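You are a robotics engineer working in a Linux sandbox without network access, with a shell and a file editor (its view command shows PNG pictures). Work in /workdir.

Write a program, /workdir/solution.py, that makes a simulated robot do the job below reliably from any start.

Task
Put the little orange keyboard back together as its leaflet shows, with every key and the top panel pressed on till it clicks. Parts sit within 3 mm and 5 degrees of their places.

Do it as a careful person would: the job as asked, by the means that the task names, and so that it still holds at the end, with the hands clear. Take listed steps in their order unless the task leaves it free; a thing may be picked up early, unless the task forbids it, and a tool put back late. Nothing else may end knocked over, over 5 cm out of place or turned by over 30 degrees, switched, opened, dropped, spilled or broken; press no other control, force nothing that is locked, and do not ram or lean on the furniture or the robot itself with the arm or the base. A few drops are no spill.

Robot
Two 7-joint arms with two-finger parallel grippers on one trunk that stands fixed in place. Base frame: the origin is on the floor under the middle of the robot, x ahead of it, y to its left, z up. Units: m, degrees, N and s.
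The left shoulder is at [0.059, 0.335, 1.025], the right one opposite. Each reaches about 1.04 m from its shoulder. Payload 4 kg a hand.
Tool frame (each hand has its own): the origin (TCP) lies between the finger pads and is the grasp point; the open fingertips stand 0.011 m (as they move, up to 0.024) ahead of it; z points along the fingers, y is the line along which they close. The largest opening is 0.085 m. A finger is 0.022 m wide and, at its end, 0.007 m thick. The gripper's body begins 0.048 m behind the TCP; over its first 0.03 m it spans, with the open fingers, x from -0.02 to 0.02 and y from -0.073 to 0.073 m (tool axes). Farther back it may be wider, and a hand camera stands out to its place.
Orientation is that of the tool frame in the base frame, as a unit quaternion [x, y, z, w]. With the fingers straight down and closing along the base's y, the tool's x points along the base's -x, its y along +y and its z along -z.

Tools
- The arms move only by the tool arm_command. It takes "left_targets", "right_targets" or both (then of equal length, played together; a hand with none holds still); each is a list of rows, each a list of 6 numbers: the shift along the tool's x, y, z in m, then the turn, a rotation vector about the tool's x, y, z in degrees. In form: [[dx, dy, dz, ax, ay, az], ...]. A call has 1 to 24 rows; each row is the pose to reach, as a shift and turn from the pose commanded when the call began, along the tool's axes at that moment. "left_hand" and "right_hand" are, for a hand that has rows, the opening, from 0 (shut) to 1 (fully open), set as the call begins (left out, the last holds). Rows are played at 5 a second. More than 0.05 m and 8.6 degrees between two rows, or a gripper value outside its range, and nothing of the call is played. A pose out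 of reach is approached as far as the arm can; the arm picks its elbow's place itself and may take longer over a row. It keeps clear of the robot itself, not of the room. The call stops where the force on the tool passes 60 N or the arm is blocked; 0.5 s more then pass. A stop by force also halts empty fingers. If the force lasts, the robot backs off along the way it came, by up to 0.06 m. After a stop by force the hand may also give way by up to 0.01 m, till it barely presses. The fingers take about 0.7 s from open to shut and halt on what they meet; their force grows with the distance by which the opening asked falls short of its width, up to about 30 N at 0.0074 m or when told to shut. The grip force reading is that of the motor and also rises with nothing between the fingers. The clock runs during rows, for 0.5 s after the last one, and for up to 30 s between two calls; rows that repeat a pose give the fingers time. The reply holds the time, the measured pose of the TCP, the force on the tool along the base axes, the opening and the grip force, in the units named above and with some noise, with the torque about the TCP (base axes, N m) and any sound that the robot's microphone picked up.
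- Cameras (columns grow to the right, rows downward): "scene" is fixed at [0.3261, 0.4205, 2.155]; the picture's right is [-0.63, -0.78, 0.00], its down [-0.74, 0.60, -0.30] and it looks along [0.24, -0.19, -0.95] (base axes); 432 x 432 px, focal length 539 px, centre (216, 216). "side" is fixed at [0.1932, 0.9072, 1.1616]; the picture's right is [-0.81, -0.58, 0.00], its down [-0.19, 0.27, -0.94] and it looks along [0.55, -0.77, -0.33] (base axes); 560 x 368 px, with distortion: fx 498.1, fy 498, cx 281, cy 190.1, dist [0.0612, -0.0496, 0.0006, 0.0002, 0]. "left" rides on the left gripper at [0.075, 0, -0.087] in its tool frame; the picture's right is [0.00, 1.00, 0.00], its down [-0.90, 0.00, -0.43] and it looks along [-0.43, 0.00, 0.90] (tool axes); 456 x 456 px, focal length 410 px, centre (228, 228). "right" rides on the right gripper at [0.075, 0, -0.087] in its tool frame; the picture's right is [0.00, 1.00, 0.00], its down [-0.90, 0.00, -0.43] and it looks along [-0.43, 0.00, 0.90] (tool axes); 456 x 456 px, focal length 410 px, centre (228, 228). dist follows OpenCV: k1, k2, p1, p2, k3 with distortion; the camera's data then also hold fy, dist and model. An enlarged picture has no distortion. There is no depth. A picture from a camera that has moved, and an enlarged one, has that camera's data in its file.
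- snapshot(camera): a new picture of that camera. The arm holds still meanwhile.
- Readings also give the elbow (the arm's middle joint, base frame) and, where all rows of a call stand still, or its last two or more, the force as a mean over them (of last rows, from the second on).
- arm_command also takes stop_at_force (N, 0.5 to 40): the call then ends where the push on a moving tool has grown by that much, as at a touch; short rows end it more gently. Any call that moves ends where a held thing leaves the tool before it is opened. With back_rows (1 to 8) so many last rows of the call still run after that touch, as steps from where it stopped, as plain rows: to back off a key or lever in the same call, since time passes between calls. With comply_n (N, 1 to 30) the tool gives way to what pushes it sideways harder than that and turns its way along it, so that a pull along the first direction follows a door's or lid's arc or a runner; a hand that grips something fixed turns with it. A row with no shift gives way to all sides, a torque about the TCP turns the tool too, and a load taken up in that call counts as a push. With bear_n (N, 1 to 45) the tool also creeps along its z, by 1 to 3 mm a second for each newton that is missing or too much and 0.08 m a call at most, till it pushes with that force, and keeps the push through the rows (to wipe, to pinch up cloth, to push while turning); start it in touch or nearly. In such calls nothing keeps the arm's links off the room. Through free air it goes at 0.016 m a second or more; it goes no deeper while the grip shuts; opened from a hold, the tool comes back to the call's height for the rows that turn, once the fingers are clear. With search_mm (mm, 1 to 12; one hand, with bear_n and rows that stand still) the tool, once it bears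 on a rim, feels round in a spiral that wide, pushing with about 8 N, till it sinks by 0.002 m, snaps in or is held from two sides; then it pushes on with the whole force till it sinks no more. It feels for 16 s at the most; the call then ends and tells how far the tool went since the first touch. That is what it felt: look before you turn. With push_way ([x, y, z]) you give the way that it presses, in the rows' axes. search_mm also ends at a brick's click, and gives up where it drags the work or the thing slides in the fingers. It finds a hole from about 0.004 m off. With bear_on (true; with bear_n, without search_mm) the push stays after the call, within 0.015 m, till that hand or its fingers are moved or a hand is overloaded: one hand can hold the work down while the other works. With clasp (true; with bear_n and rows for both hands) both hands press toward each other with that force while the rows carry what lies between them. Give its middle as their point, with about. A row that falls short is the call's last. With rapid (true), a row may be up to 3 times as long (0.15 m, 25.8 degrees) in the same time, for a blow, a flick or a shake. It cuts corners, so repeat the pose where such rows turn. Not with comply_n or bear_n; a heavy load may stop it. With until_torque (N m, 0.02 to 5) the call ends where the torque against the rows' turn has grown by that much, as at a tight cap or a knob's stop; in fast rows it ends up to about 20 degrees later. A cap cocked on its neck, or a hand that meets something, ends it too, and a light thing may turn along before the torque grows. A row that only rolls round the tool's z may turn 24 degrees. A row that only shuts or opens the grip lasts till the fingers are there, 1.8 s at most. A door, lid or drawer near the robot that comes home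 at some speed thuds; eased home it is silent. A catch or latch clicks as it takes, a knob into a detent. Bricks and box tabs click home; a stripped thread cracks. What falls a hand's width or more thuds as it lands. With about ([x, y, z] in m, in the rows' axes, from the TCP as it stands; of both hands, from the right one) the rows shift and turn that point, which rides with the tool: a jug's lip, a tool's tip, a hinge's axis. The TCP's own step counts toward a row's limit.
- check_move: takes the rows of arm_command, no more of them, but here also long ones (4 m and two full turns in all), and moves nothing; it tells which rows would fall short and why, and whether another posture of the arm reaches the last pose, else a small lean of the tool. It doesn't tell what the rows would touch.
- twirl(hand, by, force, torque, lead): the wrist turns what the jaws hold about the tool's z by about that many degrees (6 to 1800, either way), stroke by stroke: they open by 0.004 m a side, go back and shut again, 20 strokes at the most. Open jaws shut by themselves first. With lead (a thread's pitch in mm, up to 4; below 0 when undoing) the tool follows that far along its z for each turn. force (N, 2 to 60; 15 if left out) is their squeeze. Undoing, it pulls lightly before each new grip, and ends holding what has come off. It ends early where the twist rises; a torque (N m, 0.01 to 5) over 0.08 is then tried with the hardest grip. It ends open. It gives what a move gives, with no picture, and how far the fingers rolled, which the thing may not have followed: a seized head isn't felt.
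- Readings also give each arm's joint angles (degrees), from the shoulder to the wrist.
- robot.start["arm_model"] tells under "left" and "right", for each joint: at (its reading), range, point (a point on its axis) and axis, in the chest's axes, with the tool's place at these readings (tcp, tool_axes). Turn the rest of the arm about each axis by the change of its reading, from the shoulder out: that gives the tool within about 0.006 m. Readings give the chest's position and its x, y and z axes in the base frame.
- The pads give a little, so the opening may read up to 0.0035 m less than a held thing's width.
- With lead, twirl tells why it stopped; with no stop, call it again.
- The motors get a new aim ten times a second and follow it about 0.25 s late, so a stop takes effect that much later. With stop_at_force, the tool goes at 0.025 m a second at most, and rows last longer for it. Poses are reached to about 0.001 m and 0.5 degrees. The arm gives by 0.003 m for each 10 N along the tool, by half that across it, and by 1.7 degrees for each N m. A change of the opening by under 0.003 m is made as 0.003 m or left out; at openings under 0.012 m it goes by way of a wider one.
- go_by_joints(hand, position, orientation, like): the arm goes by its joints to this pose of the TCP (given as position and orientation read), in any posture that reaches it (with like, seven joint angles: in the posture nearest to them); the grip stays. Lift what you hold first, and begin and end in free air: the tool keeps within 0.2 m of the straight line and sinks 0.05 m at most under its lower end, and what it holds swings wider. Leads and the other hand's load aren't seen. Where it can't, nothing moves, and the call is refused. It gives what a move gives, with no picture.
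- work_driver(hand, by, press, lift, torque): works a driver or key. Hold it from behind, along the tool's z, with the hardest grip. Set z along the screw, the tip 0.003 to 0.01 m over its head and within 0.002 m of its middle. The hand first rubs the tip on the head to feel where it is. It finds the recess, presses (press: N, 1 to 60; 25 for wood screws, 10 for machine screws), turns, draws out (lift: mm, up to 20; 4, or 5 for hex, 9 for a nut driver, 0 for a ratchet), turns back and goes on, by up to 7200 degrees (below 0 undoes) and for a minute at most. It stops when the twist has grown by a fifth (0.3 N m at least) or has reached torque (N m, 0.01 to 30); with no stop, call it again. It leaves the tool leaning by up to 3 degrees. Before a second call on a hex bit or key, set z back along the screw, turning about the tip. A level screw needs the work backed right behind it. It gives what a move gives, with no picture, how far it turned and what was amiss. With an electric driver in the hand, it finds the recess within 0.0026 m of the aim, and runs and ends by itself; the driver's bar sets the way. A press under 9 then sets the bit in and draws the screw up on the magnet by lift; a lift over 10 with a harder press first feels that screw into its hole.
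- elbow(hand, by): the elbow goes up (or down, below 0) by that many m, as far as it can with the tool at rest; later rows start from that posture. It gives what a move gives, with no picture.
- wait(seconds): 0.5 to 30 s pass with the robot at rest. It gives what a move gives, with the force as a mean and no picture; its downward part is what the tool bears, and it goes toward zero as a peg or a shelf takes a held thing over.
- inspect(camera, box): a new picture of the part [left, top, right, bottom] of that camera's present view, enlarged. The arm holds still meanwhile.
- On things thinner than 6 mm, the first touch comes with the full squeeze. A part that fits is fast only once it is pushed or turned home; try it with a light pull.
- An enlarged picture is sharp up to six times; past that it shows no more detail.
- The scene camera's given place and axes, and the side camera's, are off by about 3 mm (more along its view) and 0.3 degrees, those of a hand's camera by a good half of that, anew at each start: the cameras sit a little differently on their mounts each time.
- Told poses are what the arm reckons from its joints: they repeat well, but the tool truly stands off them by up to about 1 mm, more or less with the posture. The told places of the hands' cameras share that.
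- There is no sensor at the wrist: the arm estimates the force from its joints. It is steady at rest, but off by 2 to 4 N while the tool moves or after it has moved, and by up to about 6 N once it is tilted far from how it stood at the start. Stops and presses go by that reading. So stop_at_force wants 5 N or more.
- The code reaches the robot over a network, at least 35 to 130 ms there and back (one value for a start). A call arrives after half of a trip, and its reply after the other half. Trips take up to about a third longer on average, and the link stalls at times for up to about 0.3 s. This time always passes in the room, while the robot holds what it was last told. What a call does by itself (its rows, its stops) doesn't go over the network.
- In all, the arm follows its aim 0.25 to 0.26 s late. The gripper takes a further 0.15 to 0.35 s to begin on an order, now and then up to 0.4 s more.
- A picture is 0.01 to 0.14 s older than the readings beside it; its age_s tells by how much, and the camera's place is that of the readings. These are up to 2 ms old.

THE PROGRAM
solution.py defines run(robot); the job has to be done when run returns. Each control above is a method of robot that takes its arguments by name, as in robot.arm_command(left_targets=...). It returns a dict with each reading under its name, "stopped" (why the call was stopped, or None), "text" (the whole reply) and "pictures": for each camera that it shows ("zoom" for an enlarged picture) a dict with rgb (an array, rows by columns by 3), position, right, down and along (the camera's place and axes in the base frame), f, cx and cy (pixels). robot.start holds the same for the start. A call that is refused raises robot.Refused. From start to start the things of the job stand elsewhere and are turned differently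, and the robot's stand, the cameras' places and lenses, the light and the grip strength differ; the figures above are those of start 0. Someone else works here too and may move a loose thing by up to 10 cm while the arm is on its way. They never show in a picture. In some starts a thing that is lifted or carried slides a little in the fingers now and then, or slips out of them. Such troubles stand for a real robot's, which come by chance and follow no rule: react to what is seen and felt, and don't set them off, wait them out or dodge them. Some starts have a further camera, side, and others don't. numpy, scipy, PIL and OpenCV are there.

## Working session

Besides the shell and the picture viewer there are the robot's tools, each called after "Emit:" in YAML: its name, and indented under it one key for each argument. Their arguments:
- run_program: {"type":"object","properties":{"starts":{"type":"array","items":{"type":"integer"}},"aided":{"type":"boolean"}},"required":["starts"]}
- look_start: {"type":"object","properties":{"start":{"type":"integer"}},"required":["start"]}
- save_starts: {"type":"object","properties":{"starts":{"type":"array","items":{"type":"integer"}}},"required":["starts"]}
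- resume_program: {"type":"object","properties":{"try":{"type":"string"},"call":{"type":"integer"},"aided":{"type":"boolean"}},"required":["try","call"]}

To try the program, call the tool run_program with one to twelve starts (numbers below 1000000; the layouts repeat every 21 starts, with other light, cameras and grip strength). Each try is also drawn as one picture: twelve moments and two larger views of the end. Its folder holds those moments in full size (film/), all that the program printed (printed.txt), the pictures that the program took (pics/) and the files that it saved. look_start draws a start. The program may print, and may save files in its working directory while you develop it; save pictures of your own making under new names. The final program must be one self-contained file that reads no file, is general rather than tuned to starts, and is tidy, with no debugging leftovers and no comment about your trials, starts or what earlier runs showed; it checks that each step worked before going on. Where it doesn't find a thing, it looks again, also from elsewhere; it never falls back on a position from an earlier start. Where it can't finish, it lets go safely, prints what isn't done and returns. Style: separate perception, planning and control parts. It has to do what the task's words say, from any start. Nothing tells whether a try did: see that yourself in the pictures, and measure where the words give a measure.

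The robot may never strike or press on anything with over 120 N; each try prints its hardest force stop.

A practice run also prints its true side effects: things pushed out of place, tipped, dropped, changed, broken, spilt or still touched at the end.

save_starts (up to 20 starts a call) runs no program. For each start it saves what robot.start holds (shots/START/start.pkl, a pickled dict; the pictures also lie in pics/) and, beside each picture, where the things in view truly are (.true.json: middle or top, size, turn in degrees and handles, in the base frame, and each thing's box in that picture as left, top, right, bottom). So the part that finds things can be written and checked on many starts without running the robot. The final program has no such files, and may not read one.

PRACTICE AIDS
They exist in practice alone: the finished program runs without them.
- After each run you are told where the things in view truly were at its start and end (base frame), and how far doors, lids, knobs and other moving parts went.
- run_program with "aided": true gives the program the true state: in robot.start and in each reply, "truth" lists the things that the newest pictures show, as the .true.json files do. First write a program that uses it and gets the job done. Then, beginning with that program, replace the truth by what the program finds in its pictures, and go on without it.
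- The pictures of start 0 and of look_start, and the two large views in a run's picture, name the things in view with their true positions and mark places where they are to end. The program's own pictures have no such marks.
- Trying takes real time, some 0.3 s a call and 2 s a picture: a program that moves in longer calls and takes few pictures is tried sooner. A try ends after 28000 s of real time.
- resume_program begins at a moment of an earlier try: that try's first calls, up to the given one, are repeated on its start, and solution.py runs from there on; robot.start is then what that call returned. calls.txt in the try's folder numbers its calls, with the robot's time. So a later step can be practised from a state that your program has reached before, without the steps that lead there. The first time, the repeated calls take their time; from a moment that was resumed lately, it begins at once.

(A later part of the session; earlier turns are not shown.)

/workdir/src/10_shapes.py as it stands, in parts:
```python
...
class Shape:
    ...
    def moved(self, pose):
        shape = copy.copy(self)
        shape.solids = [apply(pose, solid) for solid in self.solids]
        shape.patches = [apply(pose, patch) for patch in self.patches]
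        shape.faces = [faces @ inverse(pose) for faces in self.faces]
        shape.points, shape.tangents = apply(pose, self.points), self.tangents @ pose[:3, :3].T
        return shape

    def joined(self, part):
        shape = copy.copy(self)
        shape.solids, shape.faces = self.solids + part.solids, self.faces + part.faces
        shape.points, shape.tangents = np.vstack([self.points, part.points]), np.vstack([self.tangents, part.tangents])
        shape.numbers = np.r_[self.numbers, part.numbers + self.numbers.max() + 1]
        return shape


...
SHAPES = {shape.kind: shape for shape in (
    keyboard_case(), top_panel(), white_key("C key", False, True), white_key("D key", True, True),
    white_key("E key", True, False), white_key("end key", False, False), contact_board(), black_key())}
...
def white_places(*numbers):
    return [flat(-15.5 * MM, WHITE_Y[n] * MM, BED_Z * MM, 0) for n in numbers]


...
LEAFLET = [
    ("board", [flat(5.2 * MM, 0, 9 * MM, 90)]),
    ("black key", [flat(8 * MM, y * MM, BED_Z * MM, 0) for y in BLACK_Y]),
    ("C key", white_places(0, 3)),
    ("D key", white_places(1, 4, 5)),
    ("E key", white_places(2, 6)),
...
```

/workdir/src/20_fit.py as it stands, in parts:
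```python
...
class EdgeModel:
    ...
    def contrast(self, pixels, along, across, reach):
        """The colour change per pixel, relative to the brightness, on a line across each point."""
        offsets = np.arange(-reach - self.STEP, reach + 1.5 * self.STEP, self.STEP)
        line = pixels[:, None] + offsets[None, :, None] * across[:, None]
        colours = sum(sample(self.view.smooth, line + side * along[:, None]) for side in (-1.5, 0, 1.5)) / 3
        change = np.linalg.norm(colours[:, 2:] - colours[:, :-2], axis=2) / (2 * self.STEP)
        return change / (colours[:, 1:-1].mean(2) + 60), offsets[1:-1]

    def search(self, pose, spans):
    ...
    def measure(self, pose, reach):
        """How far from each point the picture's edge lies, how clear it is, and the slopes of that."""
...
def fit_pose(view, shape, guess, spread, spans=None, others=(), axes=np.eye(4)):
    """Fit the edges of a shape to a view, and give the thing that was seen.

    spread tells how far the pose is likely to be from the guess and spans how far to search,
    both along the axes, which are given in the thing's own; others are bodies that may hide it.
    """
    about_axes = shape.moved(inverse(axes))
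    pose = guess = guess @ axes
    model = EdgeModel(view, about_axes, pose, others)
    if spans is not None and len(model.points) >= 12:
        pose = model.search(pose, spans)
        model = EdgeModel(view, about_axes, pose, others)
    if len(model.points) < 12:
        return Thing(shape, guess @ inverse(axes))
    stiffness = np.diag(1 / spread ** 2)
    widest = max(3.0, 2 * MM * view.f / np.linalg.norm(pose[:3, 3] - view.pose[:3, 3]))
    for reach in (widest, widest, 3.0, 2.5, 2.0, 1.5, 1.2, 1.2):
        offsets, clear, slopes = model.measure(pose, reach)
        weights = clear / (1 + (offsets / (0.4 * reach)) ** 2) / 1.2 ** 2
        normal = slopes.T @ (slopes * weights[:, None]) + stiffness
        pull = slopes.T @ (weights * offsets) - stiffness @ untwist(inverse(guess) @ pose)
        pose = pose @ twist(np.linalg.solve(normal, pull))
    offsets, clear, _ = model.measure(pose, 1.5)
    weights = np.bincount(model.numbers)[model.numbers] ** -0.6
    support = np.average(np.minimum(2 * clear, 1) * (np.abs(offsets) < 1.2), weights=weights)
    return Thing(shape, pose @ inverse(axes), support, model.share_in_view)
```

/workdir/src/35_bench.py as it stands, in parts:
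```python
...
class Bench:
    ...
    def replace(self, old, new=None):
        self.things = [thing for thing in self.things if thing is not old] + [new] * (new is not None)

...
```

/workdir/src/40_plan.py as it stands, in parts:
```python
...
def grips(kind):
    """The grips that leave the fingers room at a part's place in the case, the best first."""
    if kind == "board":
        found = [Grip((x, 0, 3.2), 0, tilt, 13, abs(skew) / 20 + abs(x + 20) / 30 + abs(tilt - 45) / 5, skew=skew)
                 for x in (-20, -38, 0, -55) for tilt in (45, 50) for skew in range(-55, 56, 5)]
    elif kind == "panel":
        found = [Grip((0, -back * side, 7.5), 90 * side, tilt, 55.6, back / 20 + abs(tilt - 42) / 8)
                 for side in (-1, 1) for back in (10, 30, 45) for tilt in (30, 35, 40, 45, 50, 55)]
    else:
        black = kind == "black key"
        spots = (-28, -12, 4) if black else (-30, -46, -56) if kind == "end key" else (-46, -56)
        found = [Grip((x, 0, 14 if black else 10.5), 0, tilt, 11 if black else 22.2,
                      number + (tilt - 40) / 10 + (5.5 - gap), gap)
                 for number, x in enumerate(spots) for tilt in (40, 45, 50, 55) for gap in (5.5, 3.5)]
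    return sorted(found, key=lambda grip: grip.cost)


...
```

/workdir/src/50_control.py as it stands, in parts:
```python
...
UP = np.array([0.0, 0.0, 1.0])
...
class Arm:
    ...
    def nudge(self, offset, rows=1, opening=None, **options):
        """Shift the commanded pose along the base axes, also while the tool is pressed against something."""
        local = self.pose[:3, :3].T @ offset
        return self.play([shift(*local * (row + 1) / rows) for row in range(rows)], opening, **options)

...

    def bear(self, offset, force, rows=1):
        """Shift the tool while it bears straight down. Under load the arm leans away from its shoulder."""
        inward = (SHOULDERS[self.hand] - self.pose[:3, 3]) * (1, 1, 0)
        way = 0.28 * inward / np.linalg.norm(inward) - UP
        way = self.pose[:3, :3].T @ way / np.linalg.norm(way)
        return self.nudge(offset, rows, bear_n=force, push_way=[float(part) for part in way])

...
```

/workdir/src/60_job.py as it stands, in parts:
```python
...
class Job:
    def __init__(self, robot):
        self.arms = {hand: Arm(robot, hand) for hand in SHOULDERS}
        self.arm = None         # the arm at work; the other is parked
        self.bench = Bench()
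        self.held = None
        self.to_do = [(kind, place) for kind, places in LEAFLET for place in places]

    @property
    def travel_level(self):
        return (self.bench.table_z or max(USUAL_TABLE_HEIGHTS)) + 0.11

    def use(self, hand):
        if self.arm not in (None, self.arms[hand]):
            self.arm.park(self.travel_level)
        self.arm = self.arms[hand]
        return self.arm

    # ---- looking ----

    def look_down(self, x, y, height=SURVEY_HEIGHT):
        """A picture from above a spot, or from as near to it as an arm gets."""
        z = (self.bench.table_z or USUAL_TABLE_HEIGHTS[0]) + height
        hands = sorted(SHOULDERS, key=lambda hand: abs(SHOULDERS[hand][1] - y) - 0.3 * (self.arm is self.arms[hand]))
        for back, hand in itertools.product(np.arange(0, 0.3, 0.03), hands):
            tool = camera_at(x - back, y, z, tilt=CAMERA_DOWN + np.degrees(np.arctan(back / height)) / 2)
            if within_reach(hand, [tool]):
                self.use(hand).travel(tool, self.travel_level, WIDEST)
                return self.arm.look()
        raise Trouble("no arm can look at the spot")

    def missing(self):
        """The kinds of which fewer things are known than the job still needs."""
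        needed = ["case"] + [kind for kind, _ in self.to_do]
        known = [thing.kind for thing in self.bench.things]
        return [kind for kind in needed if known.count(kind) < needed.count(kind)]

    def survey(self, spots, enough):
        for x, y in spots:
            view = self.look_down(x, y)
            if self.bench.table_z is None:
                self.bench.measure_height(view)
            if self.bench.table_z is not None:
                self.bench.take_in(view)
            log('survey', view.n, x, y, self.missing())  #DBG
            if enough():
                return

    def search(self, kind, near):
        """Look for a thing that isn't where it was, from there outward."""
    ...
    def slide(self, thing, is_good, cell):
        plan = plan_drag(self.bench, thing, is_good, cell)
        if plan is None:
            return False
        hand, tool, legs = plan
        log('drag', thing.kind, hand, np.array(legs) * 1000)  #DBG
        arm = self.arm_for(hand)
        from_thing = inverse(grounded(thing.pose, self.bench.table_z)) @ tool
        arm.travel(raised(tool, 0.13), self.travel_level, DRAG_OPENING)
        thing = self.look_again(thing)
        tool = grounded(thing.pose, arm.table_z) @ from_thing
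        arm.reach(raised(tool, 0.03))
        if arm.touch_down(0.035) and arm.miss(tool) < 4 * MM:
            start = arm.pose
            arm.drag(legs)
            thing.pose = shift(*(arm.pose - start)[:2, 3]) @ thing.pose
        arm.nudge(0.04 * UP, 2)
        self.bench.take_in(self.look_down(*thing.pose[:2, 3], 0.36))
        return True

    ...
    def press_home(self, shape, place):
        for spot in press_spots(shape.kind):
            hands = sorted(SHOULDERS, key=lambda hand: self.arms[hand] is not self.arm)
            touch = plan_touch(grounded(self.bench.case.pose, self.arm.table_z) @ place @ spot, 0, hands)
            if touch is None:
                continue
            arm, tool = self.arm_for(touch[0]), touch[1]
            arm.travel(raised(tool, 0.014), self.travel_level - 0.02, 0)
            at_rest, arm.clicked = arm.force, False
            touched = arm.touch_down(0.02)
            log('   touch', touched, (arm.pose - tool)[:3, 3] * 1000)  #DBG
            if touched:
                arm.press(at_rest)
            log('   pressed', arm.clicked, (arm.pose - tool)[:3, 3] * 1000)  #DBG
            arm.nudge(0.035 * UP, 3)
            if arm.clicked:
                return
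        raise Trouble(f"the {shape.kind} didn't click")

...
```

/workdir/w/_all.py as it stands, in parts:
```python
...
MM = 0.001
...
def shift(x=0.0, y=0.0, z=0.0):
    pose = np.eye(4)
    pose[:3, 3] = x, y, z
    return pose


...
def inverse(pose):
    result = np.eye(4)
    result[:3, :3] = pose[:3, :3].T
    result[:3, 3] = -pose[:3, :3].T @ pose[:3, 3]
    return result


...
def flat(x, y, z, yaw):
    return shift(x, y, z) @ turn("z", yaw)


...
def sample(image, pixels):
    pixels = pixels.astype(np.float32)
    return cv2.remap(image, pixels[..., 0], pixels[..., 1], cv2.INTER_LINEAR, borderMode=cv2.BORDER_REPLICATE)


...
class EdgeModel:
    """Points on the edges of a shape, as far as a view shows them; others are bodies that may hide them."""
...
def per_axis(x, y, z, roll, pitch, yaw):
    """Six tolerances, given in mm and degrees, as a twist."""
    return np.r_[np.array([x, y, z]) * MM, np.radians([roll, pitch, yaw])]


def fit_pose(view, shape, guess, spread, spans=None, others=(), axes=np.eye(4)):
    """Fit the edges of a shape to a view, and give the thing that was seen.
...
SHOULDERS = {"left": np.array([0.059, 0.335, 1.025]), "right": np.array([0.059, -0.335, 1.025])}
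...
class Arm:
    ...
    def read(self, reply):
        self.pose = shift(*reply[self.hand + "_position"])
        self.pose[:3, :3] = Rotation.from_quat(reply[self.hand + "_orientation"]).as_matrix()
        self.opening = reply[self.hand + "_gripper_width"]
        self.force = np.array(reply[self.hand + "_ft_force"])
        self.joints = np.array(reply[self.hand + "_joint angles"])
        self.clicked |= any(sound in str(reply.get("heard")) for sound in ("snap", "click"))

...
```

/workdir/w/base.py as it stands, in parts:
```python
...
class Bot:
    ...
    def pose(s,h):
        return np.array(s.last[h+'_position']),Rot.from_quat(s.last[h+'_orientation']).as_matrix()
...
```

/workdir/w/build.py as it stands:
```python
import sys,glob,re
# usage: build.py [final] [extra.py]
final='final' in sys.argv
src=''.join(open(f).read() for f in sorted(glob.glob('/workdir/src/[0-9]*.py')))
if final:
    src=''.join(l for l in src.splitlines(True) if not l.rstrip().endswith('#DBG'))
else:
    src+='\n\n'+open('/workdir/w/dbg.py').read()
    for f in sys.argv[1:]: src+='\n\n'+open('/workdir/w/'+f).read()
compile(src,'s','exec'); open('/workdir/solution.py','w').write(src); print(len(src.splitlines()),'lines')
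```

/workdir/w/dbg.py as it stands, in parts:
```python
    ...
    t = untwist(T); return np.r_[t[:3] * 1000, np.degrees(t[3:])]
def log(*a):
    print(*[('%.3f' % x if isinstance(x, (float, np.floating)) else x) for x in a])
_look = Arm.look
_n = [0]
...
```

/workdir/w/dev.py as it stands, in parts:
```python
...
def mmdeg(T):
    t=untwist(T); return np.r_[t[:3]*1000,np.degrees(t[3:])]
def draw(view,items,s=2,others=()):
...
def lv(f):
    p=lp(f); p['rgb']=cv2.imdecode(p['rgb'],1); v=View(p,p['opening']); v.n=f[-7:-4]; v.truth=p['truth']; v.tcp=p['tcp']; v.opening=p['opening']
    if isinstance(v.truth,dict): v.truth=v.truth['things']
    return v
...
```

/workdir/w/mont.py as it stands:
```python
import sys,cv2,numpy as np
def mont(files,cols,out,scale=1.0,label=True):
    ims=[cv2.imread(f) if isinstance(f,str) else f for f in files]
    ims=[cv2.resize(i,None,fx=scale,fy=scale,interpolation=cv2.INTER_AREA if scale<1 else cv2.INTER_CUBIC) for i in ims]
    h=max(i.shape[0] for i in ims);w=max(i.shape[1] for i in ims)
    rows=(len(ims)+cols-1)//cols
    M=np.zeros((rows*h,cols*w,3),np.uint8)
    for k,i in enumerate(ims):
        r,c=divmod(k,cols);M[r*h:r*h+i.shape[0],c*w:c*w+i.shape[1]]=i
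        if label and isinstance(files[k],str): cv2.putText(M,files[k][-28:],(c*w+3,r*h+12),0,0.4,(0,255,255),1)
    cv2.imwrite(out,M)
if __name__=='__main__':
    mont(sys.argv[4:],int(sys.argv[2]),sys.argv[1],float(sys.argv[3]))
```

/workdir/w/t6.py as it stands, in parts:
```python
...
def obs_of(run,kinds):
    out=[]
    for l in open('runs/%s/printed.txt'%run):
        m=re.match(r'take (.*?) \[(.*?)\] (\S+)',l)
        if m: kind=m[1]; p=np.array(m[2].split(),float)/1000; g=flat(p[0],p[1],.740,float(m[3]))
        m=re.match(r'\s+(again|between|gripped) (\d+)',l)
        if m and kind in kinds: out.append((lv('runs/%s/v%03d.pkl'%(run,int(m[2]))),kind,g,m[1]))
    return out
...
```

```bash
cd /workdir; python3 w/build.py
```

```text
1409 lines
```

Emit:
run_program:
  starts: [0]

```text
start 0: the program ran to its end; ended at 554 s after 479 calls; force stops 0; side effects: none; picture: runs/019_start0/film.png
truly, at the start (base frame, m): keyboard case middle [0.674, 0.09, 0.764], turned -85.0 degrees; contact board middle [0.873, 0.377, 0.745], turned -93.0 degrees; black key middle [0.733, 0.482, 0.753], turned -92.0 degrees; black key middle [0.751, 0.545, 0.753], turned -128.0 degrees; black key middle [0.645, -0.28, 0.753], turned -74.0 degrees; black key middle [0.827, -0.359, 0.753], turned -74.0 degrees; black key middle [0.682, -0.336, 0.753], turned -107.0 degrees; white key middle [0.702, -0.123, 0.748], turned -87.0 degrees; white key middle [0.673, 0.256, 0.748], turned -87.0 degrees; white key middle [0.67, 0.35, 0.748], turned -95.0 degrees; white key middle [0.681, 0.41, 0.748], turned -96.0 degrees; white key middle [0.705, -0.073, 0.748], turned -91.0 degrees; white key middle [0.713, -0.223, 0.748], turned -95.0 degrees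; white key middle [0.697, -0.175, 0.748], turned -91.0 degrees; white key middle [0.715, 0.303, 0.748], turned -89.0 degrees; top panel middle [0.843, -0.116, 0.749], turned -87.0 degrees
truly, at the end (base frame, m): keyboard case middle [0.663, 0.09, 0.764], turned -86.0 degrees; contact board middle [0.668, 0.091, 0.753], turned 93.0 degrees; black key middle [0.667, 0.161, 0.773], turned -87.0 degrees; black key middle [0.668, 0.137, 0.773], turned -87.0 degrees; black key middle [0.671, 0.09, 0.773], turned -87.0 degrees; black key middle [0.674, 0.043, 0.773], turned -86.0 degrees; black key middle [0.672, 0.067, 0.773], turned -87.0 degrees; white key middle [0.647, 0.101, 0.768], turned -86.0 degrees; white key middle [0.644, 0.148, 0.768], turned -87.0 degrees; white key middle [0.645, 0.124, 0.768], turned -87.0 degrees; white key middle [0.642, 0.171, 0.768], turned -87.0 degrees; white key middle [0.648, 0.077, 0.768], turned -87.0 degrees; white key middle [0.65, 0.054, 0.768], turned -86.0 degrees; white key middle [0.651, 0.03, 0.768], turned -86.0 degrees; white key middle [0.652, 0.007, 0.769], turned -87.0 degrees; top panel middle [0.843, -0.116, 0.749], turned -87.0 degrees
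-0.8 12.7] [614.13  28.96 775.9 ]
     press 30 [-1.3 -1.  20.2] [614.17  28.88 775.82]
      ! 500.100 snap None []
     press 38 [-1.1 -1.7 26. ] [614.4   28.54 775.45]
   pressed True [ 0.5  -0.31 -0.09]
   case 120 [-4.43 -1.63 -0.49  0.08  0.22 -1.22] 0.876
   at place 120 [ 0.13  0.01  1.12 -0.05 -0.22  0.08] 1.000
take end key [716.86 302.88 741.81] 0.872 left cost 0.000 skew 0 [-30.    0.   10.5] room 20.000
   again 121 end key ('end key', array([-1.13,  0.15,  0.23,  0.  ,  0.07,  0.  ]), np.float64(0.93))
   between 122 True [-0.4  -0.17 -0.57 -0.05  0.13  0.25] [-0.37  0.14 -1.53 -0.    0.39  0.01] 0.883
   gripped 123 [-1.56  0.46  2.5  -0.01 -0.08  0.09] 1.000
   held 124 [ 0.29 -0.13 -0.94 -0.   -0.34  0.01] 0.973
   case 124 [-0.64 -1.92 -2.43 -0.16 -0.45  0.24] 0.717
   rel [ 1.4   0.94 40.13 -0.06 -0.07 -0.35]
   held 125 [-0.24 -0.05 -0.12  0.   -0.32  0.01] 0.991
   case 125 [ 0.08  0.13 -0.04 -0.25 -0.18 -0.08] 0.670
   rel [-0.11  0.4  29.78  0.25 -0.18  0.19]
   held 126 [-0.13 -0.02 -0.22  0.   -0.23 -0.04] 0.991
   case 126 [ 0.03  0.03  0.26  0.2  -0.2   0.07] 0.710
   rel [-0.39 -0.33 19.45 -0.27  0.17  0.05]
      ! 525.000 None stopped in row 1 (left hand): the force on the tool changed by as much []
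   held 127 [-0.26  0.01  0.29 -0.   -0.43  0.04] 0.991
   case 127 [ 0.29 -0.04  0.47  0.11 -0.08  0.18] 0.748
   rel [-0.4   0.06 11.46  0.   -0.51 -0.07]
   case 128 [-0.09 -0.68 -0.47 -0.19  0.4   0.06] 0.843
   at place 128 [ 1.73  0.18  9.64 -0.03 -1.45 -0.13] 0.995
      ! 532.600 None stopped in row 1 (left hand): the force on the tool changed by as much []
   touch True [0.58 0.43 8.95]
     press 12 [-0.8  0.2  7.2] [610.48   1.6  785.  ]
     press 21 [-1.4  0.2 13.4] [610.53   1.61 784.9 ]
     press 30 [-0.7  0.9 21.3] [610.54   1.65 784.92]
     press 38 [-0.6  1.2 27.9] [610.51   1.65 784.84]
     press 45 [-1.7  1.6 35.7] [610.28   1.4  784.77]
   pressed False [-0.32  0.53  8.65]
      ! 541.800 None stopped in row 1 (left hand): the force on the tool changed by as much []
   touch True [ 0.29 -0.22  0.05]
     press 12 [ 0.6 -0.6  5.7] [715.82   9.26 776.1 ]
     press 21 [-0.8 -0.4 11.5] [716.19   9.31 775.91]
     press 30 [-2.1  0.9 18.4] [716.25   9.2  775.82]
     press 38 [-3.5  1.  24.9] [716.21   9.26 775.84]
     press 45 [ 0.5 -0.1 29.1] [716.15   9.01 775.99]
   pressed False [-0.31 -0.02 -0.15]
TROUBLE the end key didn't click
Not finished: the end key didn't click. Still to be put on: end key, panel.
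```

```bash
cd /workdir; rm -f w/a.png; cat >> w/dev.py <<'E'
def assembly(n):
    a=SHAPES['case']
    for k,p in [(k,p) for k,ps in LEAFLET for p in ps][:n]: a=a.joined(SHAPES[k].moved(p))
    return a
E
cat > w/t9.py <<'E'
exec(open('/workdir/w/dev.py').read())
A=assembly(13); pl=white_places(7)[0]; sh=SHAPES['end key']; ims=[]
C=flat(.663,.090,.74,3.5)
for n,h in ((126,19),(127,10),(128,8)):
    v=lv('runs/019_start0/v%03d.pkl'%n)
    k=fit_pose(v,sh,C@pl@shift(z=h*MM),per_axis(4,4,4,.3,1,2),per_axis(4,4,3,0,0,2))
    c=fit_pose(v,A,C,per_axis(5,5,2,.3,.3,1),per_axis(5,5,2,0,0,1),[(sh,k.pose)],shift(*pl[:3,3]))
    print(n,mmdeg(c.pose),c.support,mmdeg(inverse(c.pose@pl)@k.pose),k.support)
    im=draw(v,[(A,c.pose)],1.6,[(sh,k.pose)]); im2=draw(v,[(sh,k.pose)],1.6); ims.append(np.maximum(im,im2) if 0 else im)
cv2.imwrite('w/a.png',np.hstack(ims))
E
python3 w/t9.py; awk '{print}' runs/019_start0/trace.txt | python3 -c "
import sys,re,numpy as np
rows=[]
for l in sys.stdin:
    m=re.match(r'\s*(\S+) (\w) \[(.*?)\] yaw (\S+) w (\S+) J \[(.*?)\] E \[(.*?)\]',l)
    rows.append((float(m[1]),m[2],np.array(m[6].split(),int),np.array(m[7].split(),int),l))
for h in 'lr':
    J=np.array([r[2] for r in rows[2:] if r[1]==h]);E=np.array([r[3] for r in rows[2:] if r[1]==h]); print(h,J.min(0),J.max(0),E.min(0),E.max(0))
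    R=[r for r in rows if r[1]==h]; print(max(R,key=lambda r:abs(r[3][1]))[4])
print(sum('park' in r[4] and 'play' not in r[4] for r in rows))
"; grep -E "!!|short|TROUBLE" runs/019_start0/printed.txt
```

```text
126 [664.44  89.07 739.45   0.06  -0.29   4.2 ] 0.6909503288187075 [-0.48 -0.32 19.46 -0.06  0.04  0.01] 0.9878637015579569
127 [664.51  88.7  740.41   0.09  -0.12   4.35] 0.6905842594625322 [-0.24  0.24 11.13 -0.09 -0.35 -0.07] 0.9909849136088189
128 [664.69  88.31 739.55  -0.05   0.13   4.44] 0.8575867317962204 [ 1.81  0.2   9.6   0.05 -0.16 -0.21] 0.9903278809612615
l [ -57   18  -81   32 -141  -58  -69] [ 72  88  70 128  59  74 133] [ 17   0 104] [ 44  67 143]
 114.8 l [725 566 809] yaw -38 w 22.4 J [-56  73 -55  64  19  44  65] E [ 27  67 115] F [ 0 -2  0] take

r [-25  17 -28  57 -38 -40 -62] [ 78  61  54 124  56  74  26] [ 14 -48 122] [ 39   3 143]
 215.2 r [ 793 -366  808] yaw 15 w 21.6 J [-24  56 -26  84  18   6  14] E [ 38 -48 126] F [-2  0 -1] take

26
TROUBLE the end key didn't click
```

View /workdir/w/a.png

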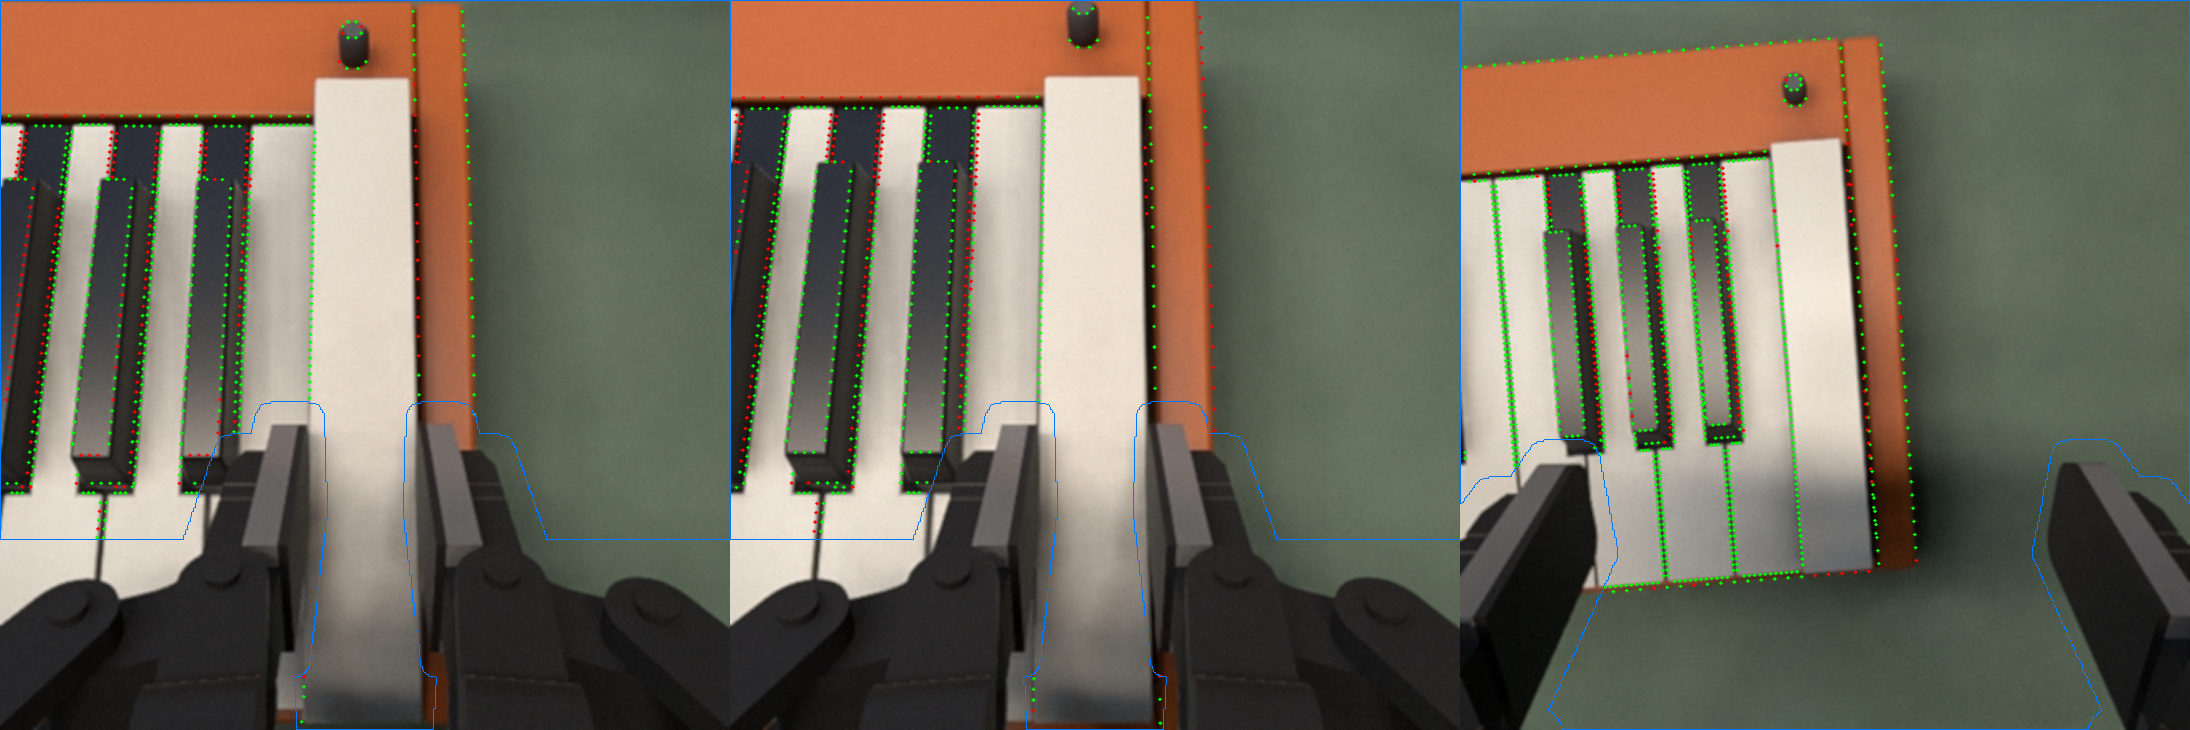

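```bash
cd /workdir; cat > w/t8.py <<'E'
__name__='x'
exec(open('/workdir/w/t6.py').read())
O=obs_of('019_start0',SHAPES)
def variant(mode):
    def contrast(self, pixels, along, across, reach):
        offsets = np.arange(-reach - self.STEP, reach + 1.5 * self.STEP, self.STEP)
        line = pixels[:, None] + offsets[None, :, None] * across[:, None]
        im=self.view.smooth if mode!='C' else 255*(self.view.smooth/255)**1.6
        colours = sum(sample(im, line + side * along[:, None]) for side in (-1.5, 0, 1.5)) / 3
        change = np.linalg.norm(colours[:, 2:] - colours[:, :-2], axis=2) / (2 * self.STEP)
        b=colours[:, 1:-1].mean(2)
        if mode!='A': b=cv2.GaussianBlur(b,(0,0),8,sigmaY=1e-3)
        return change / (b + 60), offsets[1:-1]
    EdgeModel.contrast=contrast
for mode in 'ABC':
    variant(mode); R={}
    for v,k,g,w in O:
        t=fit_pose(v,SHAPES[k],g,per_axis(10,10,5,.25,.25,5),per_axis(4,4,3,0,0,2))
        if t.support>.7: R.setdefault(('L' if g[1,3]>0 else 'R',SHAPES[k].colour,w),[]).append((t.pose[2,3]*1000,t.support))
    print(mode)
    for key in sorted(R): a=np.array(R[key]); print('  ',key,len(a),a.mean(0),a[:,0].std().round(2))
E
python3 w/t8.py
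```

```text
A
   ('L', 'black', 'again') 2 [739.78   1.  ] 0.1
   ('L', 'black', 'between') 2 [739.32   0.92] 0.29
   ('L', 'black', 'gripped') 2 [739.54   0.96] 0.2
   ('L', 'grey', 'again') 1 [739.     0.95] 0.0
   ('L', 'grey', 'between') 1 [739.41   0.9 ] 0.0
   ('L', 'white', 'again') 4 [743.36   0.89] 1.46
   ('L', 'white', 'between') 4 [740.51   0.92] 0.25
   ('L', 'white', 'gripped') 4 [739.95   1.  ] 0.03
   ('R', 'black', 'again') 3 [741.67   0.97] 0.18
   ('R', 'black', 'between') 3 [741.94   0.92] 0.23
   ('R', 'black', 'gripped') 3 [742.06   0.9 ] 0.12
   ('R', 'white', 'again') 4 [742.67   1.  ] 0.07
   ('R', 'white', 'between') 4 [742.18   1.  ] 0.12
   ('R', 'white', 'gripped') 4 [742.03   1.  ] 0.23
B
   ('L', 'black', 'again') 2 [740.03   0.99] 0.01
   ('L', 'black', 'between') 2 [739.29   0.95] 0.17
   ('L', 'black', 'gripped') 2 [739.64   0.99] 0.09
   ('L', 'grey', 'again') 1 [739.06   0.96] 0.0
   ('L', 'grey', 'between') 1 [739.42   0.9 ] 0.0
   ('L', 'white', 'again') 4 [739.96   1.  ] 0.13
   ('L', 'white', 'between') 4 [739.7   1. ] 0.21
   ('L', 'white', 'gripped') 4 [739.77   1.  ] 0.03
   ('R', 'black', 'again') 3 [741.56   0.96] 0.29
   ('R', 'black', 'between') 3 [741.73   0.9 ] 0.16
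   ('R', 'black', 'gripped') 3 [741.89   0.91] 0.15
   ('R', 'white', 'again') 4 [741.64   1.  ] 0.19
   ('R', 'white', 'between') 4 [741.74   1.  ] 0.14
   ('R', 'white', 'gripped') 4 [741.82   1.  ] 0.25
C
   ('L', 'black', 'again') 2 [740.19   1.  ] 0.06
   ('L', 'black', 'between') 2 [739.06   0.93] 0.08
   ('L', 'black', 'gripped') 2 [739.52   0.97] 0.0
   ('L', 'grey', 'again') 1 [739.08   0.98] 0.0
   ('L', 'grey', 'between') 1 [739.41   0.92] 0.0
   ('L', 'white', 'again') 4 [739.22   1.  ] 0.28
   ('L', 'white', 'between') 4 [739.35   1.  ] 0.2
   ('L', 'white', 'gripped') 4 [739.56   1.  ] 0.07
   ('R', 'black', 'again') 3 [741.49   0.92] 0.39
   ('R', 'black', 'between') 3 [741.47   0.84] 0.21
   ('R', 'black', 'gripped') 3 [741.79   0.86] 0.18
   ('R', 'white', 'again') 4 [741.3   1. ] 0.22
   ('R', 'white', 'between') 4 [741.49   0.99] 0.14
   ('R', 'white', 'gripped') 4 [741.63   0.99] 0.25
```

```bash
cd /workdir; python3 - <<'E'
s=open('src/20_fit.py').read()
s=s.replace('''        return change / (colours[:, 1:-1].mean(2) + 60), offsets[1:-1]
''','''        brightness = cv2.GaussianBlur(colours[:, 1:-1].mean(2), (49, 1), 8)
        return change / (brightness + 60), offsets[1:-1]
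''')
s=s.replace('''    widest = max(3.0, 2 * MM * view.f / np.linalg.norm(pose[:3, 3] - view.pose[:3, 3]))
    for reach in (widest, widest, 3.0, 2.5, 2.0, 1.5, 1.2, 1.2):
''','''    per_mm = MM * view.f / np.linalg.norm(pose[:3, 3] - view.pose[:3, 3])
    widest, narrowest = max(3.0, 2 * per_mm), max(1.2, 0.5 * per_mm)
    for reach in np.geomspace(widest, narrowest, 6).tolist() + [narrowest]:
''')
s=s.replace("offsets, clear, _ = model.measure(pose, 1.5)\n    weights","offsets, clear, _ = model.measure(pose, 1.25 * narrowest)\n    weights")
s=s.replace("(np.abs(offsets) < 1.2), weights=weights)","(np.abs(offsets) < narrowest), weights=weights)")
open('src/20_fit.py','w').write(s)
s=open('src/40_plan.py').read()
s=s.replace('''spots = (-28, -12, 4) if black else (-30, -46, -56) if kind == "end key" else (-46, -56)''','''spots = (-28, -12, 4) if black else (-46, -56)''')
open('src/40_plan.py','w').write(s)
E
cat > w/res.py <<'E'
_init = Job.__init__
def _resumed(self, robot):
    _init(self, robot)
    for kind, place in self.to_do[:DONE]:
        self.bench.assembly = self.bench.assembly.joined(SHAPES[kind].moved(place))
    self.to_do = self.to_do[DONE:]
Job.__init__ = _resumed
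E
echo "DONE=13" > w/n.py; python3 w/build.py n.py res.py; grep -n -E "park|take" runs/019_start0/trace.txt | tail -12 | cut -c1-150; grep -E " 50[0-9]\.| 51[0-2]\." runs/019_start0/calls.txt
```

```text
1423 lines
296: 478.0 r [ 644 -173  805] yaw 0 w 32.8 J [ 36  45  20 113 -14 -13 -12] E [ 30 -16 132] F [0 0 0] take
297: 479.8 r [ 645 -172  776] yaw -1 w 32.8 J [ 35  49  18 113 -14 -17 -13] E [ 32 -15 130] F [1 0 0] take
298: 481.0 r [ 646 -172  776] yaw -1 w 22.4 J [ 35  49  19 113 -14 -16 -13] E [ 32 -15 130] F [1 1 0] set_opening take
318: 507.1 r [ 480 -370 1011] yaw 0 w 85.1 J [ 22  19  38  94 -12  71  18] E [ 19 -28 142] F [-1  0  1] travel park use
319: 509.5 r [ 481 -370 1010] yaw 0 w 85.1 J [-5 18  1 92  0 70  6] E [ 19 -35 143] F [-1  1  0] park use arm_for
320: 511.8 l [680 302 856] yaw 0 w 32.8 J [  7  37   5 111  -2  -8  -3] E [ 31  30 136] F [-1 -1  1] travel take
321: 513.5 l [679 302 806] yaw 1 w 32.8 J [  8  44   5 112  -2 -15  -4] E [ 35  30 133] F [ 0 -1  2] take
322: 515.2 l [678 303 776] yaw 0 w 32.8 J [  7  48   4 112  -2 -20  -4] E [ 37  30 131] F [ 0 -1  1] take
323: 516.5 l [678 303 776] yaw 0 w 22.4 J [  7  48   4 112  -2 -20  -4] E [ 37  30 131] F [0 0 1] set_opening take
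351: 548.1 l [706  13 847] yaw 4 w 0.0 J [ 54  56  42  73 -27  35 -20] E [ 27   5 125] F [-1 -1  1] travel park clear_hands
352: 551.5 l [ 481  369 1011] yaw 0 w 0.0 J [ 25  20  42  93 -14  72  20] E [ 20  27 142] F [1 0 0] travel park clear_hands
353: 554.0 l [ 481  371 1011] yaw 0 w 0.0 J [-4 18  3 92 -1 70  7] E [ 19  34 143] F [1 2 0] park clear_hands _run_module_as_main
431 500.1 s arm_command
432 501.3 s arm_command
433 502.0 s arm_command
434 503.5 s arm_command
435 503.6 s snapshot
436 507.1 s arm_command
437 509.5 s go_by_joints
438 511.8 s arm_command
439 511.9 s snapshot
```

Emit:
resume_program:
  try: "019_start0"
  call: 437

```text
start 0: the program ran to its end; ended at 664 s after 113 calls; force stops 0; side effects: none; picture: runs/020_start0/film.png
truly, at the start (base frame, m): keyboard case middle [0.674, 0.09, 0.764], turned -85.0 degrees; contact board middle [0.873, 0.377, 0.745], turned -93.0 degrees; black key middle [0.733, 0.482, 0.753], turned -92.0 degrees; black key middle [0.751, 0.545, 0.753], turned -128.0 degrees; black key middle [0.645, -0.28, 0.753], turned -74.0 degrees; black key middle [0.827, -0.359, 0.753], turned -74.0 degrees; black key middle [0.682, -0.336, 0.753], turned -107.0 degrees; white key middle [0.702, -0.123, 0.748], turned -87.0 degrees; white key middle [0.673, 0.256, 0.748], turned -87.0 degrees; white key middle [0.67, 0.35, 0.748], turned -95.0 degrees; white key middle [0.681, 0.41, 0.748], turned -96.0 degrees; white key middle [0.705, -0.073, 0.748], turned -91.0 degrees; white key middle [0.713, -0.223, 0.748], turned -95.0 degrees; white key middle [0.697, -0.175, 0.748], turned -91.0 degrees; white key middle [0.715, 0.303, 0.748], turned -89.0 degrees; top panel middle [0.843, -0.116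, 0.749], turned -87.0 degrees
truly, at the end (base frame, m): keyboard case middle [0.659, 0.087, 0.764], turned -88.0 degrees; contact board middle [0.664, 0.088, 0.753], turned 92.0 degrees; black key middle [0.664, 0.158, 0.773], turned -88.0 degrees; black key middle [0.665, 0.134, 0.773], turned -88.0 degrees; black key middle [0.667, 0.087, 0.773], turned -88.0 degrees; black key middle [0.669, 0.04, 0.773], turned -88.0 degrees; black key middle [0.668, 0.064, 0.773], turned -88.0 degrees; white key middle [0.643, 0.098, 0.768], turned -88.0 degrees; white key middle [0.641, 0.145, 0.768], turned -88.0 degrees; white key middle [0.642, 0.122, 0.768], turned -88.0 degrees; white key middle [0.641, 0.169, 0.768], turned -88.0 degrees; white key middle [0.644, 0.075, 0.768], turned -88.0 degrees; white key middle [0.645, 0.051, 0.768], turned -88.0 degrees; white key middle [0.646, 0.028, 0.768], turned -88.0 degrees; white key middle [0.646, 0.004, 0.768], turned -88.0 degrees; top panel middle [0.723, 0.089, 0.787], turned -88.0 degrees
0.61  0.12 -0.03  0.22 -1.38] 0.794
   at place 13 [ 0.06 -0.04  0.59  0.05  0.47  0.13] 1.000
drag panel right [[  -0.  -20.    0.]
 [-100.   -0.    0.]]
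      ! 593.200 None stopped in row 3 (right hand): the force on the tool changed by as muc []
table right 739.593 738.298 [ 0.66 -0.12  0.77]
   again 14 panel ('panel', array([ 0.14,  0.87,  1.35, -0.06, -0.02,  0.06]), np.float64(0.99))
      ! 602.200 None stopped in row 1 (right hand): the force on the tool changed by as muc []
     drag [-2.5  1.3  8.5] [ 832.33 -132.63  756.9 ]
      !! 605.000 stopped in row 1 (right hand): the held thing left the tool; the commanded pose is now the measured one
      ! 605.000 None stopped in row 1 (right hand): the held thing left the tool; the comma []
drag panel right [[-100.  -20.    0.]]
   again 16 panel ('panel', array([-0.24, -0.09,  0.54, -0.05, -0.  ,  0.05]), np.float64(0.97))
      ! 617.500 None stopped in row 1 (right hand): the force on the tool changed by as muc []
     drag [2.8 2.  6.8] [ 734.4  -152.17  756.94]
take panel [ 741.11 -152.13  740.3 ] 2.644 right cost 0.750 skew 0 [  0.  -10.    7.5] room 20.000
   again 18 panel ('panel', array([-2.88, -2.7 ,  0.77,  0.08, -0.01, -0.03]), np.float64(1.0))
   between 19 True [-0.54  0.48  0.23 -0.31 -0.03 -0.09] [ 0.56 -0.23  1.43 -0.11  0.02  0.06] 0.989
   gripped 20 [-2.48  1.13  3.14 -0.04  0.02  0.44] 1.000
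   held 21 [ 0.06 -0.01  0.3   0.01 -0.24  0.01] 1.000
   case 21 [-2.51 -0.77  2.7   0.18  0.44 -0.28] 0.867
   rel [-52.43   1.27  21.01   0.03  -0.55   0.35]
   held 22 [-0.03  0.02 -0.1   0.02  0.07  0.01] 1.000
   case 22 [ 0.48  0.03  0.23 -0.09 -0.04  0.03] 0.860
   rel [-0.41 -0.37 14.05 -0.02  0.3  -0.08]
   held 23 [ 0.02 -0.    0.03  0.02 -0.07 -0.  ] 1.000
   case 23 [ 1.12 -0.09  0.46 -0.05 -0.01 -0.01] 0.892
   rel [-0.97  0.    3.31  0.51 -0.02  0.05]
   case 24 [ 1.12  2.7  -1.06  0.31  0.16 -0.19] 0.882
   at place 24 [ 0.34  0.13  2.45 -0.12 -0.37  0.04] 0.882
      ! 651.900 None stopped in row 1 (right hand): the force on the tool changed by as muc []
   touch True [0.18 0.28 2.08]
     press 12 [ 0.4 -0.8  6. ] [734.21  96.01 795.09]
     press 21 [-0.9 -1.3 10.8] [734.22  96.   795.  ]
     press 30 [-0.1 -1.1 16.1] [734.24  95.92 794.93]
      ! 655.600 snap None []
     press 38 [-0.1 -0.4 19.9] [734.2   96.03 793.75]
   pressed True [-0.52 -0.12  0.58]
   case 25 [-2.01 -1.47 -0.19 -0.02  0.11 -0.44] 0.822
   at place 25 [-0.07  0.15  1.13 -0.35 -0.21  0.1 ] 0.885
```

```bash
cd /workdir; head -48 runs/020_start0/printed.txt | cut -c1-170
```

```text
survey 1 0.740 0.080 ['panel']
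survey 2 0.740 0.280 ['panel']
survey 3 0.740 0.480 ['panel']
survey 4 0.740 -0.120 []
      ! 544.100 None stopped in row 3 (left hand): the force on the tool changed by as much []
table left 739.850 738.298 [0.6  0.26 0.77]
take end key [716.84 302.43 740.69] 0.815 left cost 0.000 skew 0 [-46.    0.   10.5] room 20.000
   again 5 end key ('end key', array([-1.35,  0.73, -0.15,  0.  ,  0.08,  0.07]), np.float64(1.0))
   between 6 True [-0.26 -0.17  0.88  0.   -0.12 -0.22] [-0.4  -0.15 -0.44 -0.01  0.23  0.  ] 1.000
   gripped 7 [ 0.12  0.19  1.1   0.01  0.2  -0.35] 1.000
   held 8 [-0.1  -0.13 -0.79  0.01 -0.39  0.09] 1.000
   case 8 [-0.66  0.66  0.72 -0.13 -0.38  0.03] 0.821
   rel [ 0.23 -0.82 40.16 -0.03  0.17  0.07]
   held 9 [-0.06 -0.05  0.19  0.01 -0.01 -0.02] 1.000
   case 9 [ 0.29  0.32  0.14  0.07 -0.37 -0.05] 0.817
   rel [ 0.29  0.04 30.17 -0.09  0.58  0.08]
   held 10 [ 0.13 -0.1   0.4   0.01  0.27  0.08] 1.000
   case 10 [-0.3  -0.27 -0.26 -0.01 -0.09 -0.09] 0.808
   rel [ 0.21  0.58 19.31  0.23  0.08  0.3 ]
   held 11 [ 0.15  0.14  1.12  0.01  0.74 -0.06] 1.000
   case 11 [ 0.33  0.1   0.01 -0.05  0.01  0.05] 0.817
   rel [ 0.27 -0.32  8.67  0.29  0.67 -0.22]
   case 12 [-0.46 -0.69  0.15 -0.14  0.53  0.03] 0.794
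   at place 12 [-0.16  0.02  2.04 -0.04 -0.54 -0.09] 1.000
      ! 573.900 None stopped in row 1 (left hand): the force on the tool changed by as much []
   touch True [ 0.12 -0.79  0.62]
     press 12 [-0.5  0.8  7.2] [609.01   0.65 776.38]
     press 21 [-0.7  0.5 13.7] [609.18   0.55 776.3 ]
     press 30 [-0.4  0.3 20.5] [609.2    0.54 776.22]
      ! 577.600 snap None []
     press 38 [-1.8  2.7 28.7] [609.12   0.7  775.83]
   pressed True [-0.28 -0.49 -0.08]
   case 13 [-2.5   0.61  0.12 -0.03  0.22 -1.38] 0.794
   at place 13 [ 0.06 -0.04  0.59  0.05  0.47  0.13] 1.000
drag panel right [[  -0.  -20.    0.]
 [-100.   -0.    0.]]
      ! 593.200 None stopped in row 3 (right hand): the force on the tool changed by as muc []
table right 739.593 738.298 [ 0.66 -0.12  0.77]
   again 14 panel ('panel', array([ 0.14,  0.87,  1.35, -0.06, -0.02,  0.06]), np.float64(0.99))
      ! 602.200 None stopped in row 1 (right hand): the force on the tool changed by as muc []
     drag [-2.5  1.3  8.5] [ 832.33 -132.63  756.9 ]
      !! 605.000 stopped in row 1 (right hand): the held thing left the tool; the commanded pose is now the measured one
      ! 605.000 None stopped in row 1 (right hand): the held thing left the tool; the comma []
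drag panel right [[-100.  -20.    0.]]
   again 16 panel ('panel', array([-0.24, -0.09,  0.54, -0.05, -0.  ,  0.05]), np.float64(0.97))
      ! 617.500 None stopped in row 1 (right hand): the force on the tool changed by as muc []
     drag [2.8 2.  6.8] [ 734.4  -152.17  756.94]
take panel [ 741.11 -152.13  740.3 ] 2.644 right cost 0.750 skew 0 [  0.  -10.    7.5] room 20.000
```

View /workdir/runs/020_start0/film.png

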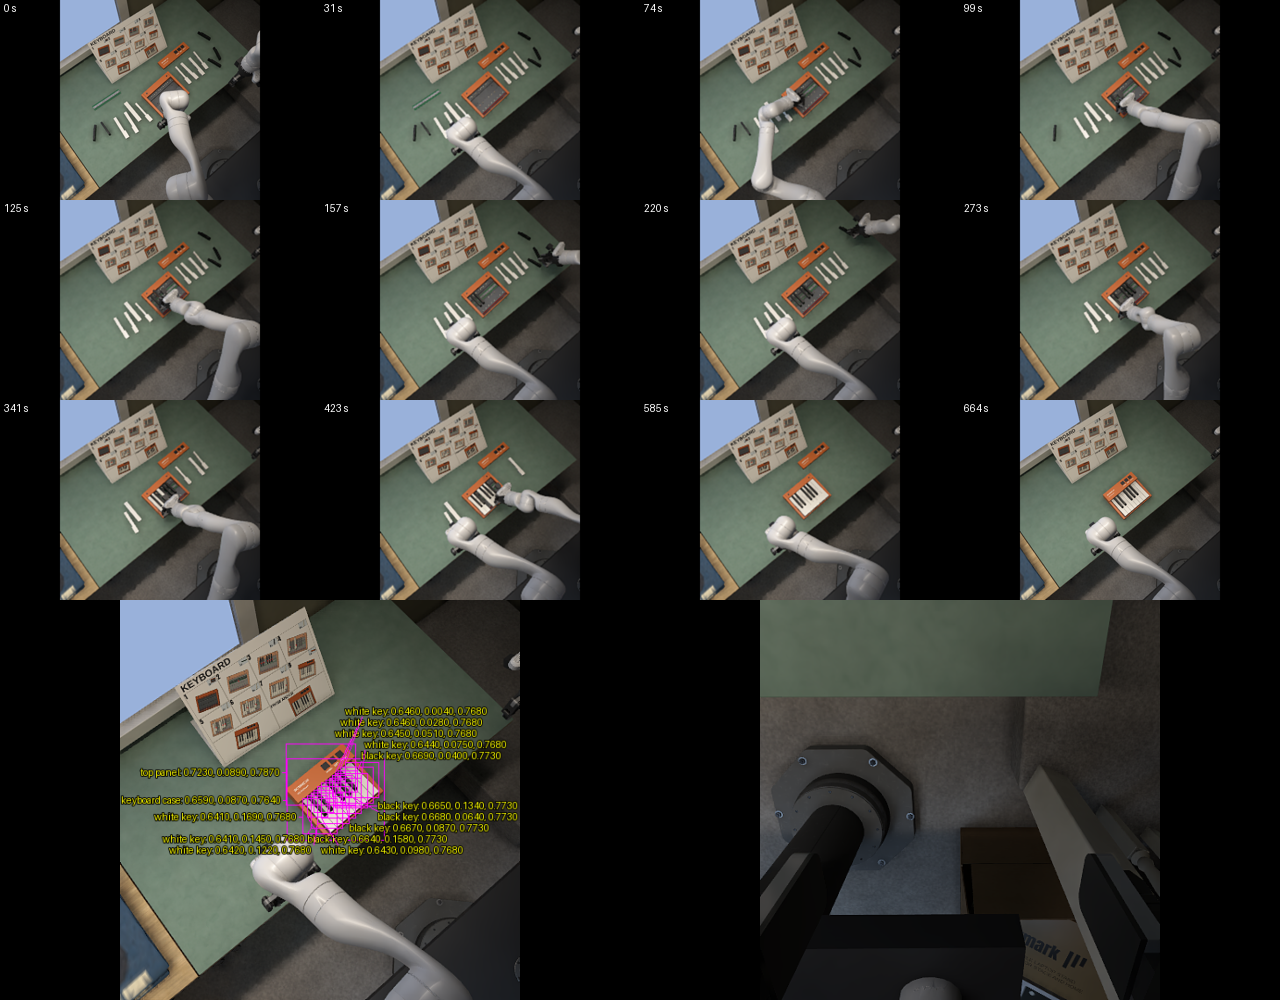

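```bash
cd /workdir; python3 - <<'E'
s=open('src/50_control.py').read()
a=s.index('    def bear(self, offset'); 
s=s[:a]+'''    @property
    def pressing_way(self):
        """The way to command so as to press straight down: under load the arm leans away from its shoulder."""
        inward = (SHOULDERS[self.hand] - self.pose[:3, 3]) * (1, 1, 0)
        way = 0.26 * inward / np.linalg.norm(inward) - UP
        return way / np.linalg.norm(way)

    def bear(self, offset, force, rows=1):
        """Shift the tool while it bears down."""
        return self.nudge(offset, rows, bear_n=force, push_way=(self.pose[:3, :3].T @ self.pressing_way).tolist())

    def press(self, at_rest):
        """Press down in rising steps, with no push sideways, till a click is heard."""
        for force, rows in ((14, 1), (24, 1), (33, 1), (41, 1), (45, 3), (45, 6), (None, 2), (None, 2)):
            felt = self.force - at_rest
            aside = felt * (1, 1, 0) * 0.2 * MM
            if self.clicked or felt[2] > 50:
                return
            if not (self.bear(aside, force, rows) if force else self.nudge(aside + 4 * MM * self.pressing_way, rows)):
                return
            log('     press', force, self.force - at_rest, self.tip * 1000)  #DBG

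    def lift_off(self):
        self.nudge(-0.04 * self.pressing_way, 3)

    def drag(self, legs):
        """Slide what lies under the fingertips along these shifts."""
        for goal in self.pose[:3, 3] + np.cumsum(legs, axis=0):
            for _ in range(3):
                rest = (goal - self.pose[:3, 3]) * (1, 1, 0)
                if self.bear(rest, 12, min(int(np.linalg.norm(rest) / 0.012) + 2, 24)):
                    break
            log('     drag', self.force, self.tip * 1000)  #DBG
'''
open('src/50_control.py','w').write(s)
s=open('src/60_job.py').read()
s=s.replace("arm.nudge(0.035 * UP, 3)","arm.lift_off()").replace("        arm.nudge(0.04 * UP, 2)\n","        arm.lift_off()\n")
open('src/60_job.py','w').write(s)
s=open('w/dbg.py').read()
s=s.replace('''def log(*a):
    print(*[('%.3f' % x if isinstance(x, (float, np.floating)) else x) for x in a])
''','''_log = open('log.txt', 'w')
def log(*a):
    a = [('%.3f' % x if isinstance(x, (float, np.floating)) else x) for x in a]
    print(*a, file=_log, flush=True)
    if a[0] == 'TROUBLE' or '!!' in a[0]: print(_n[0], *a)
''')
open('w/dbg.py','w').write(s)
E
python3 w/build.py
```

```text
1427 lines
```

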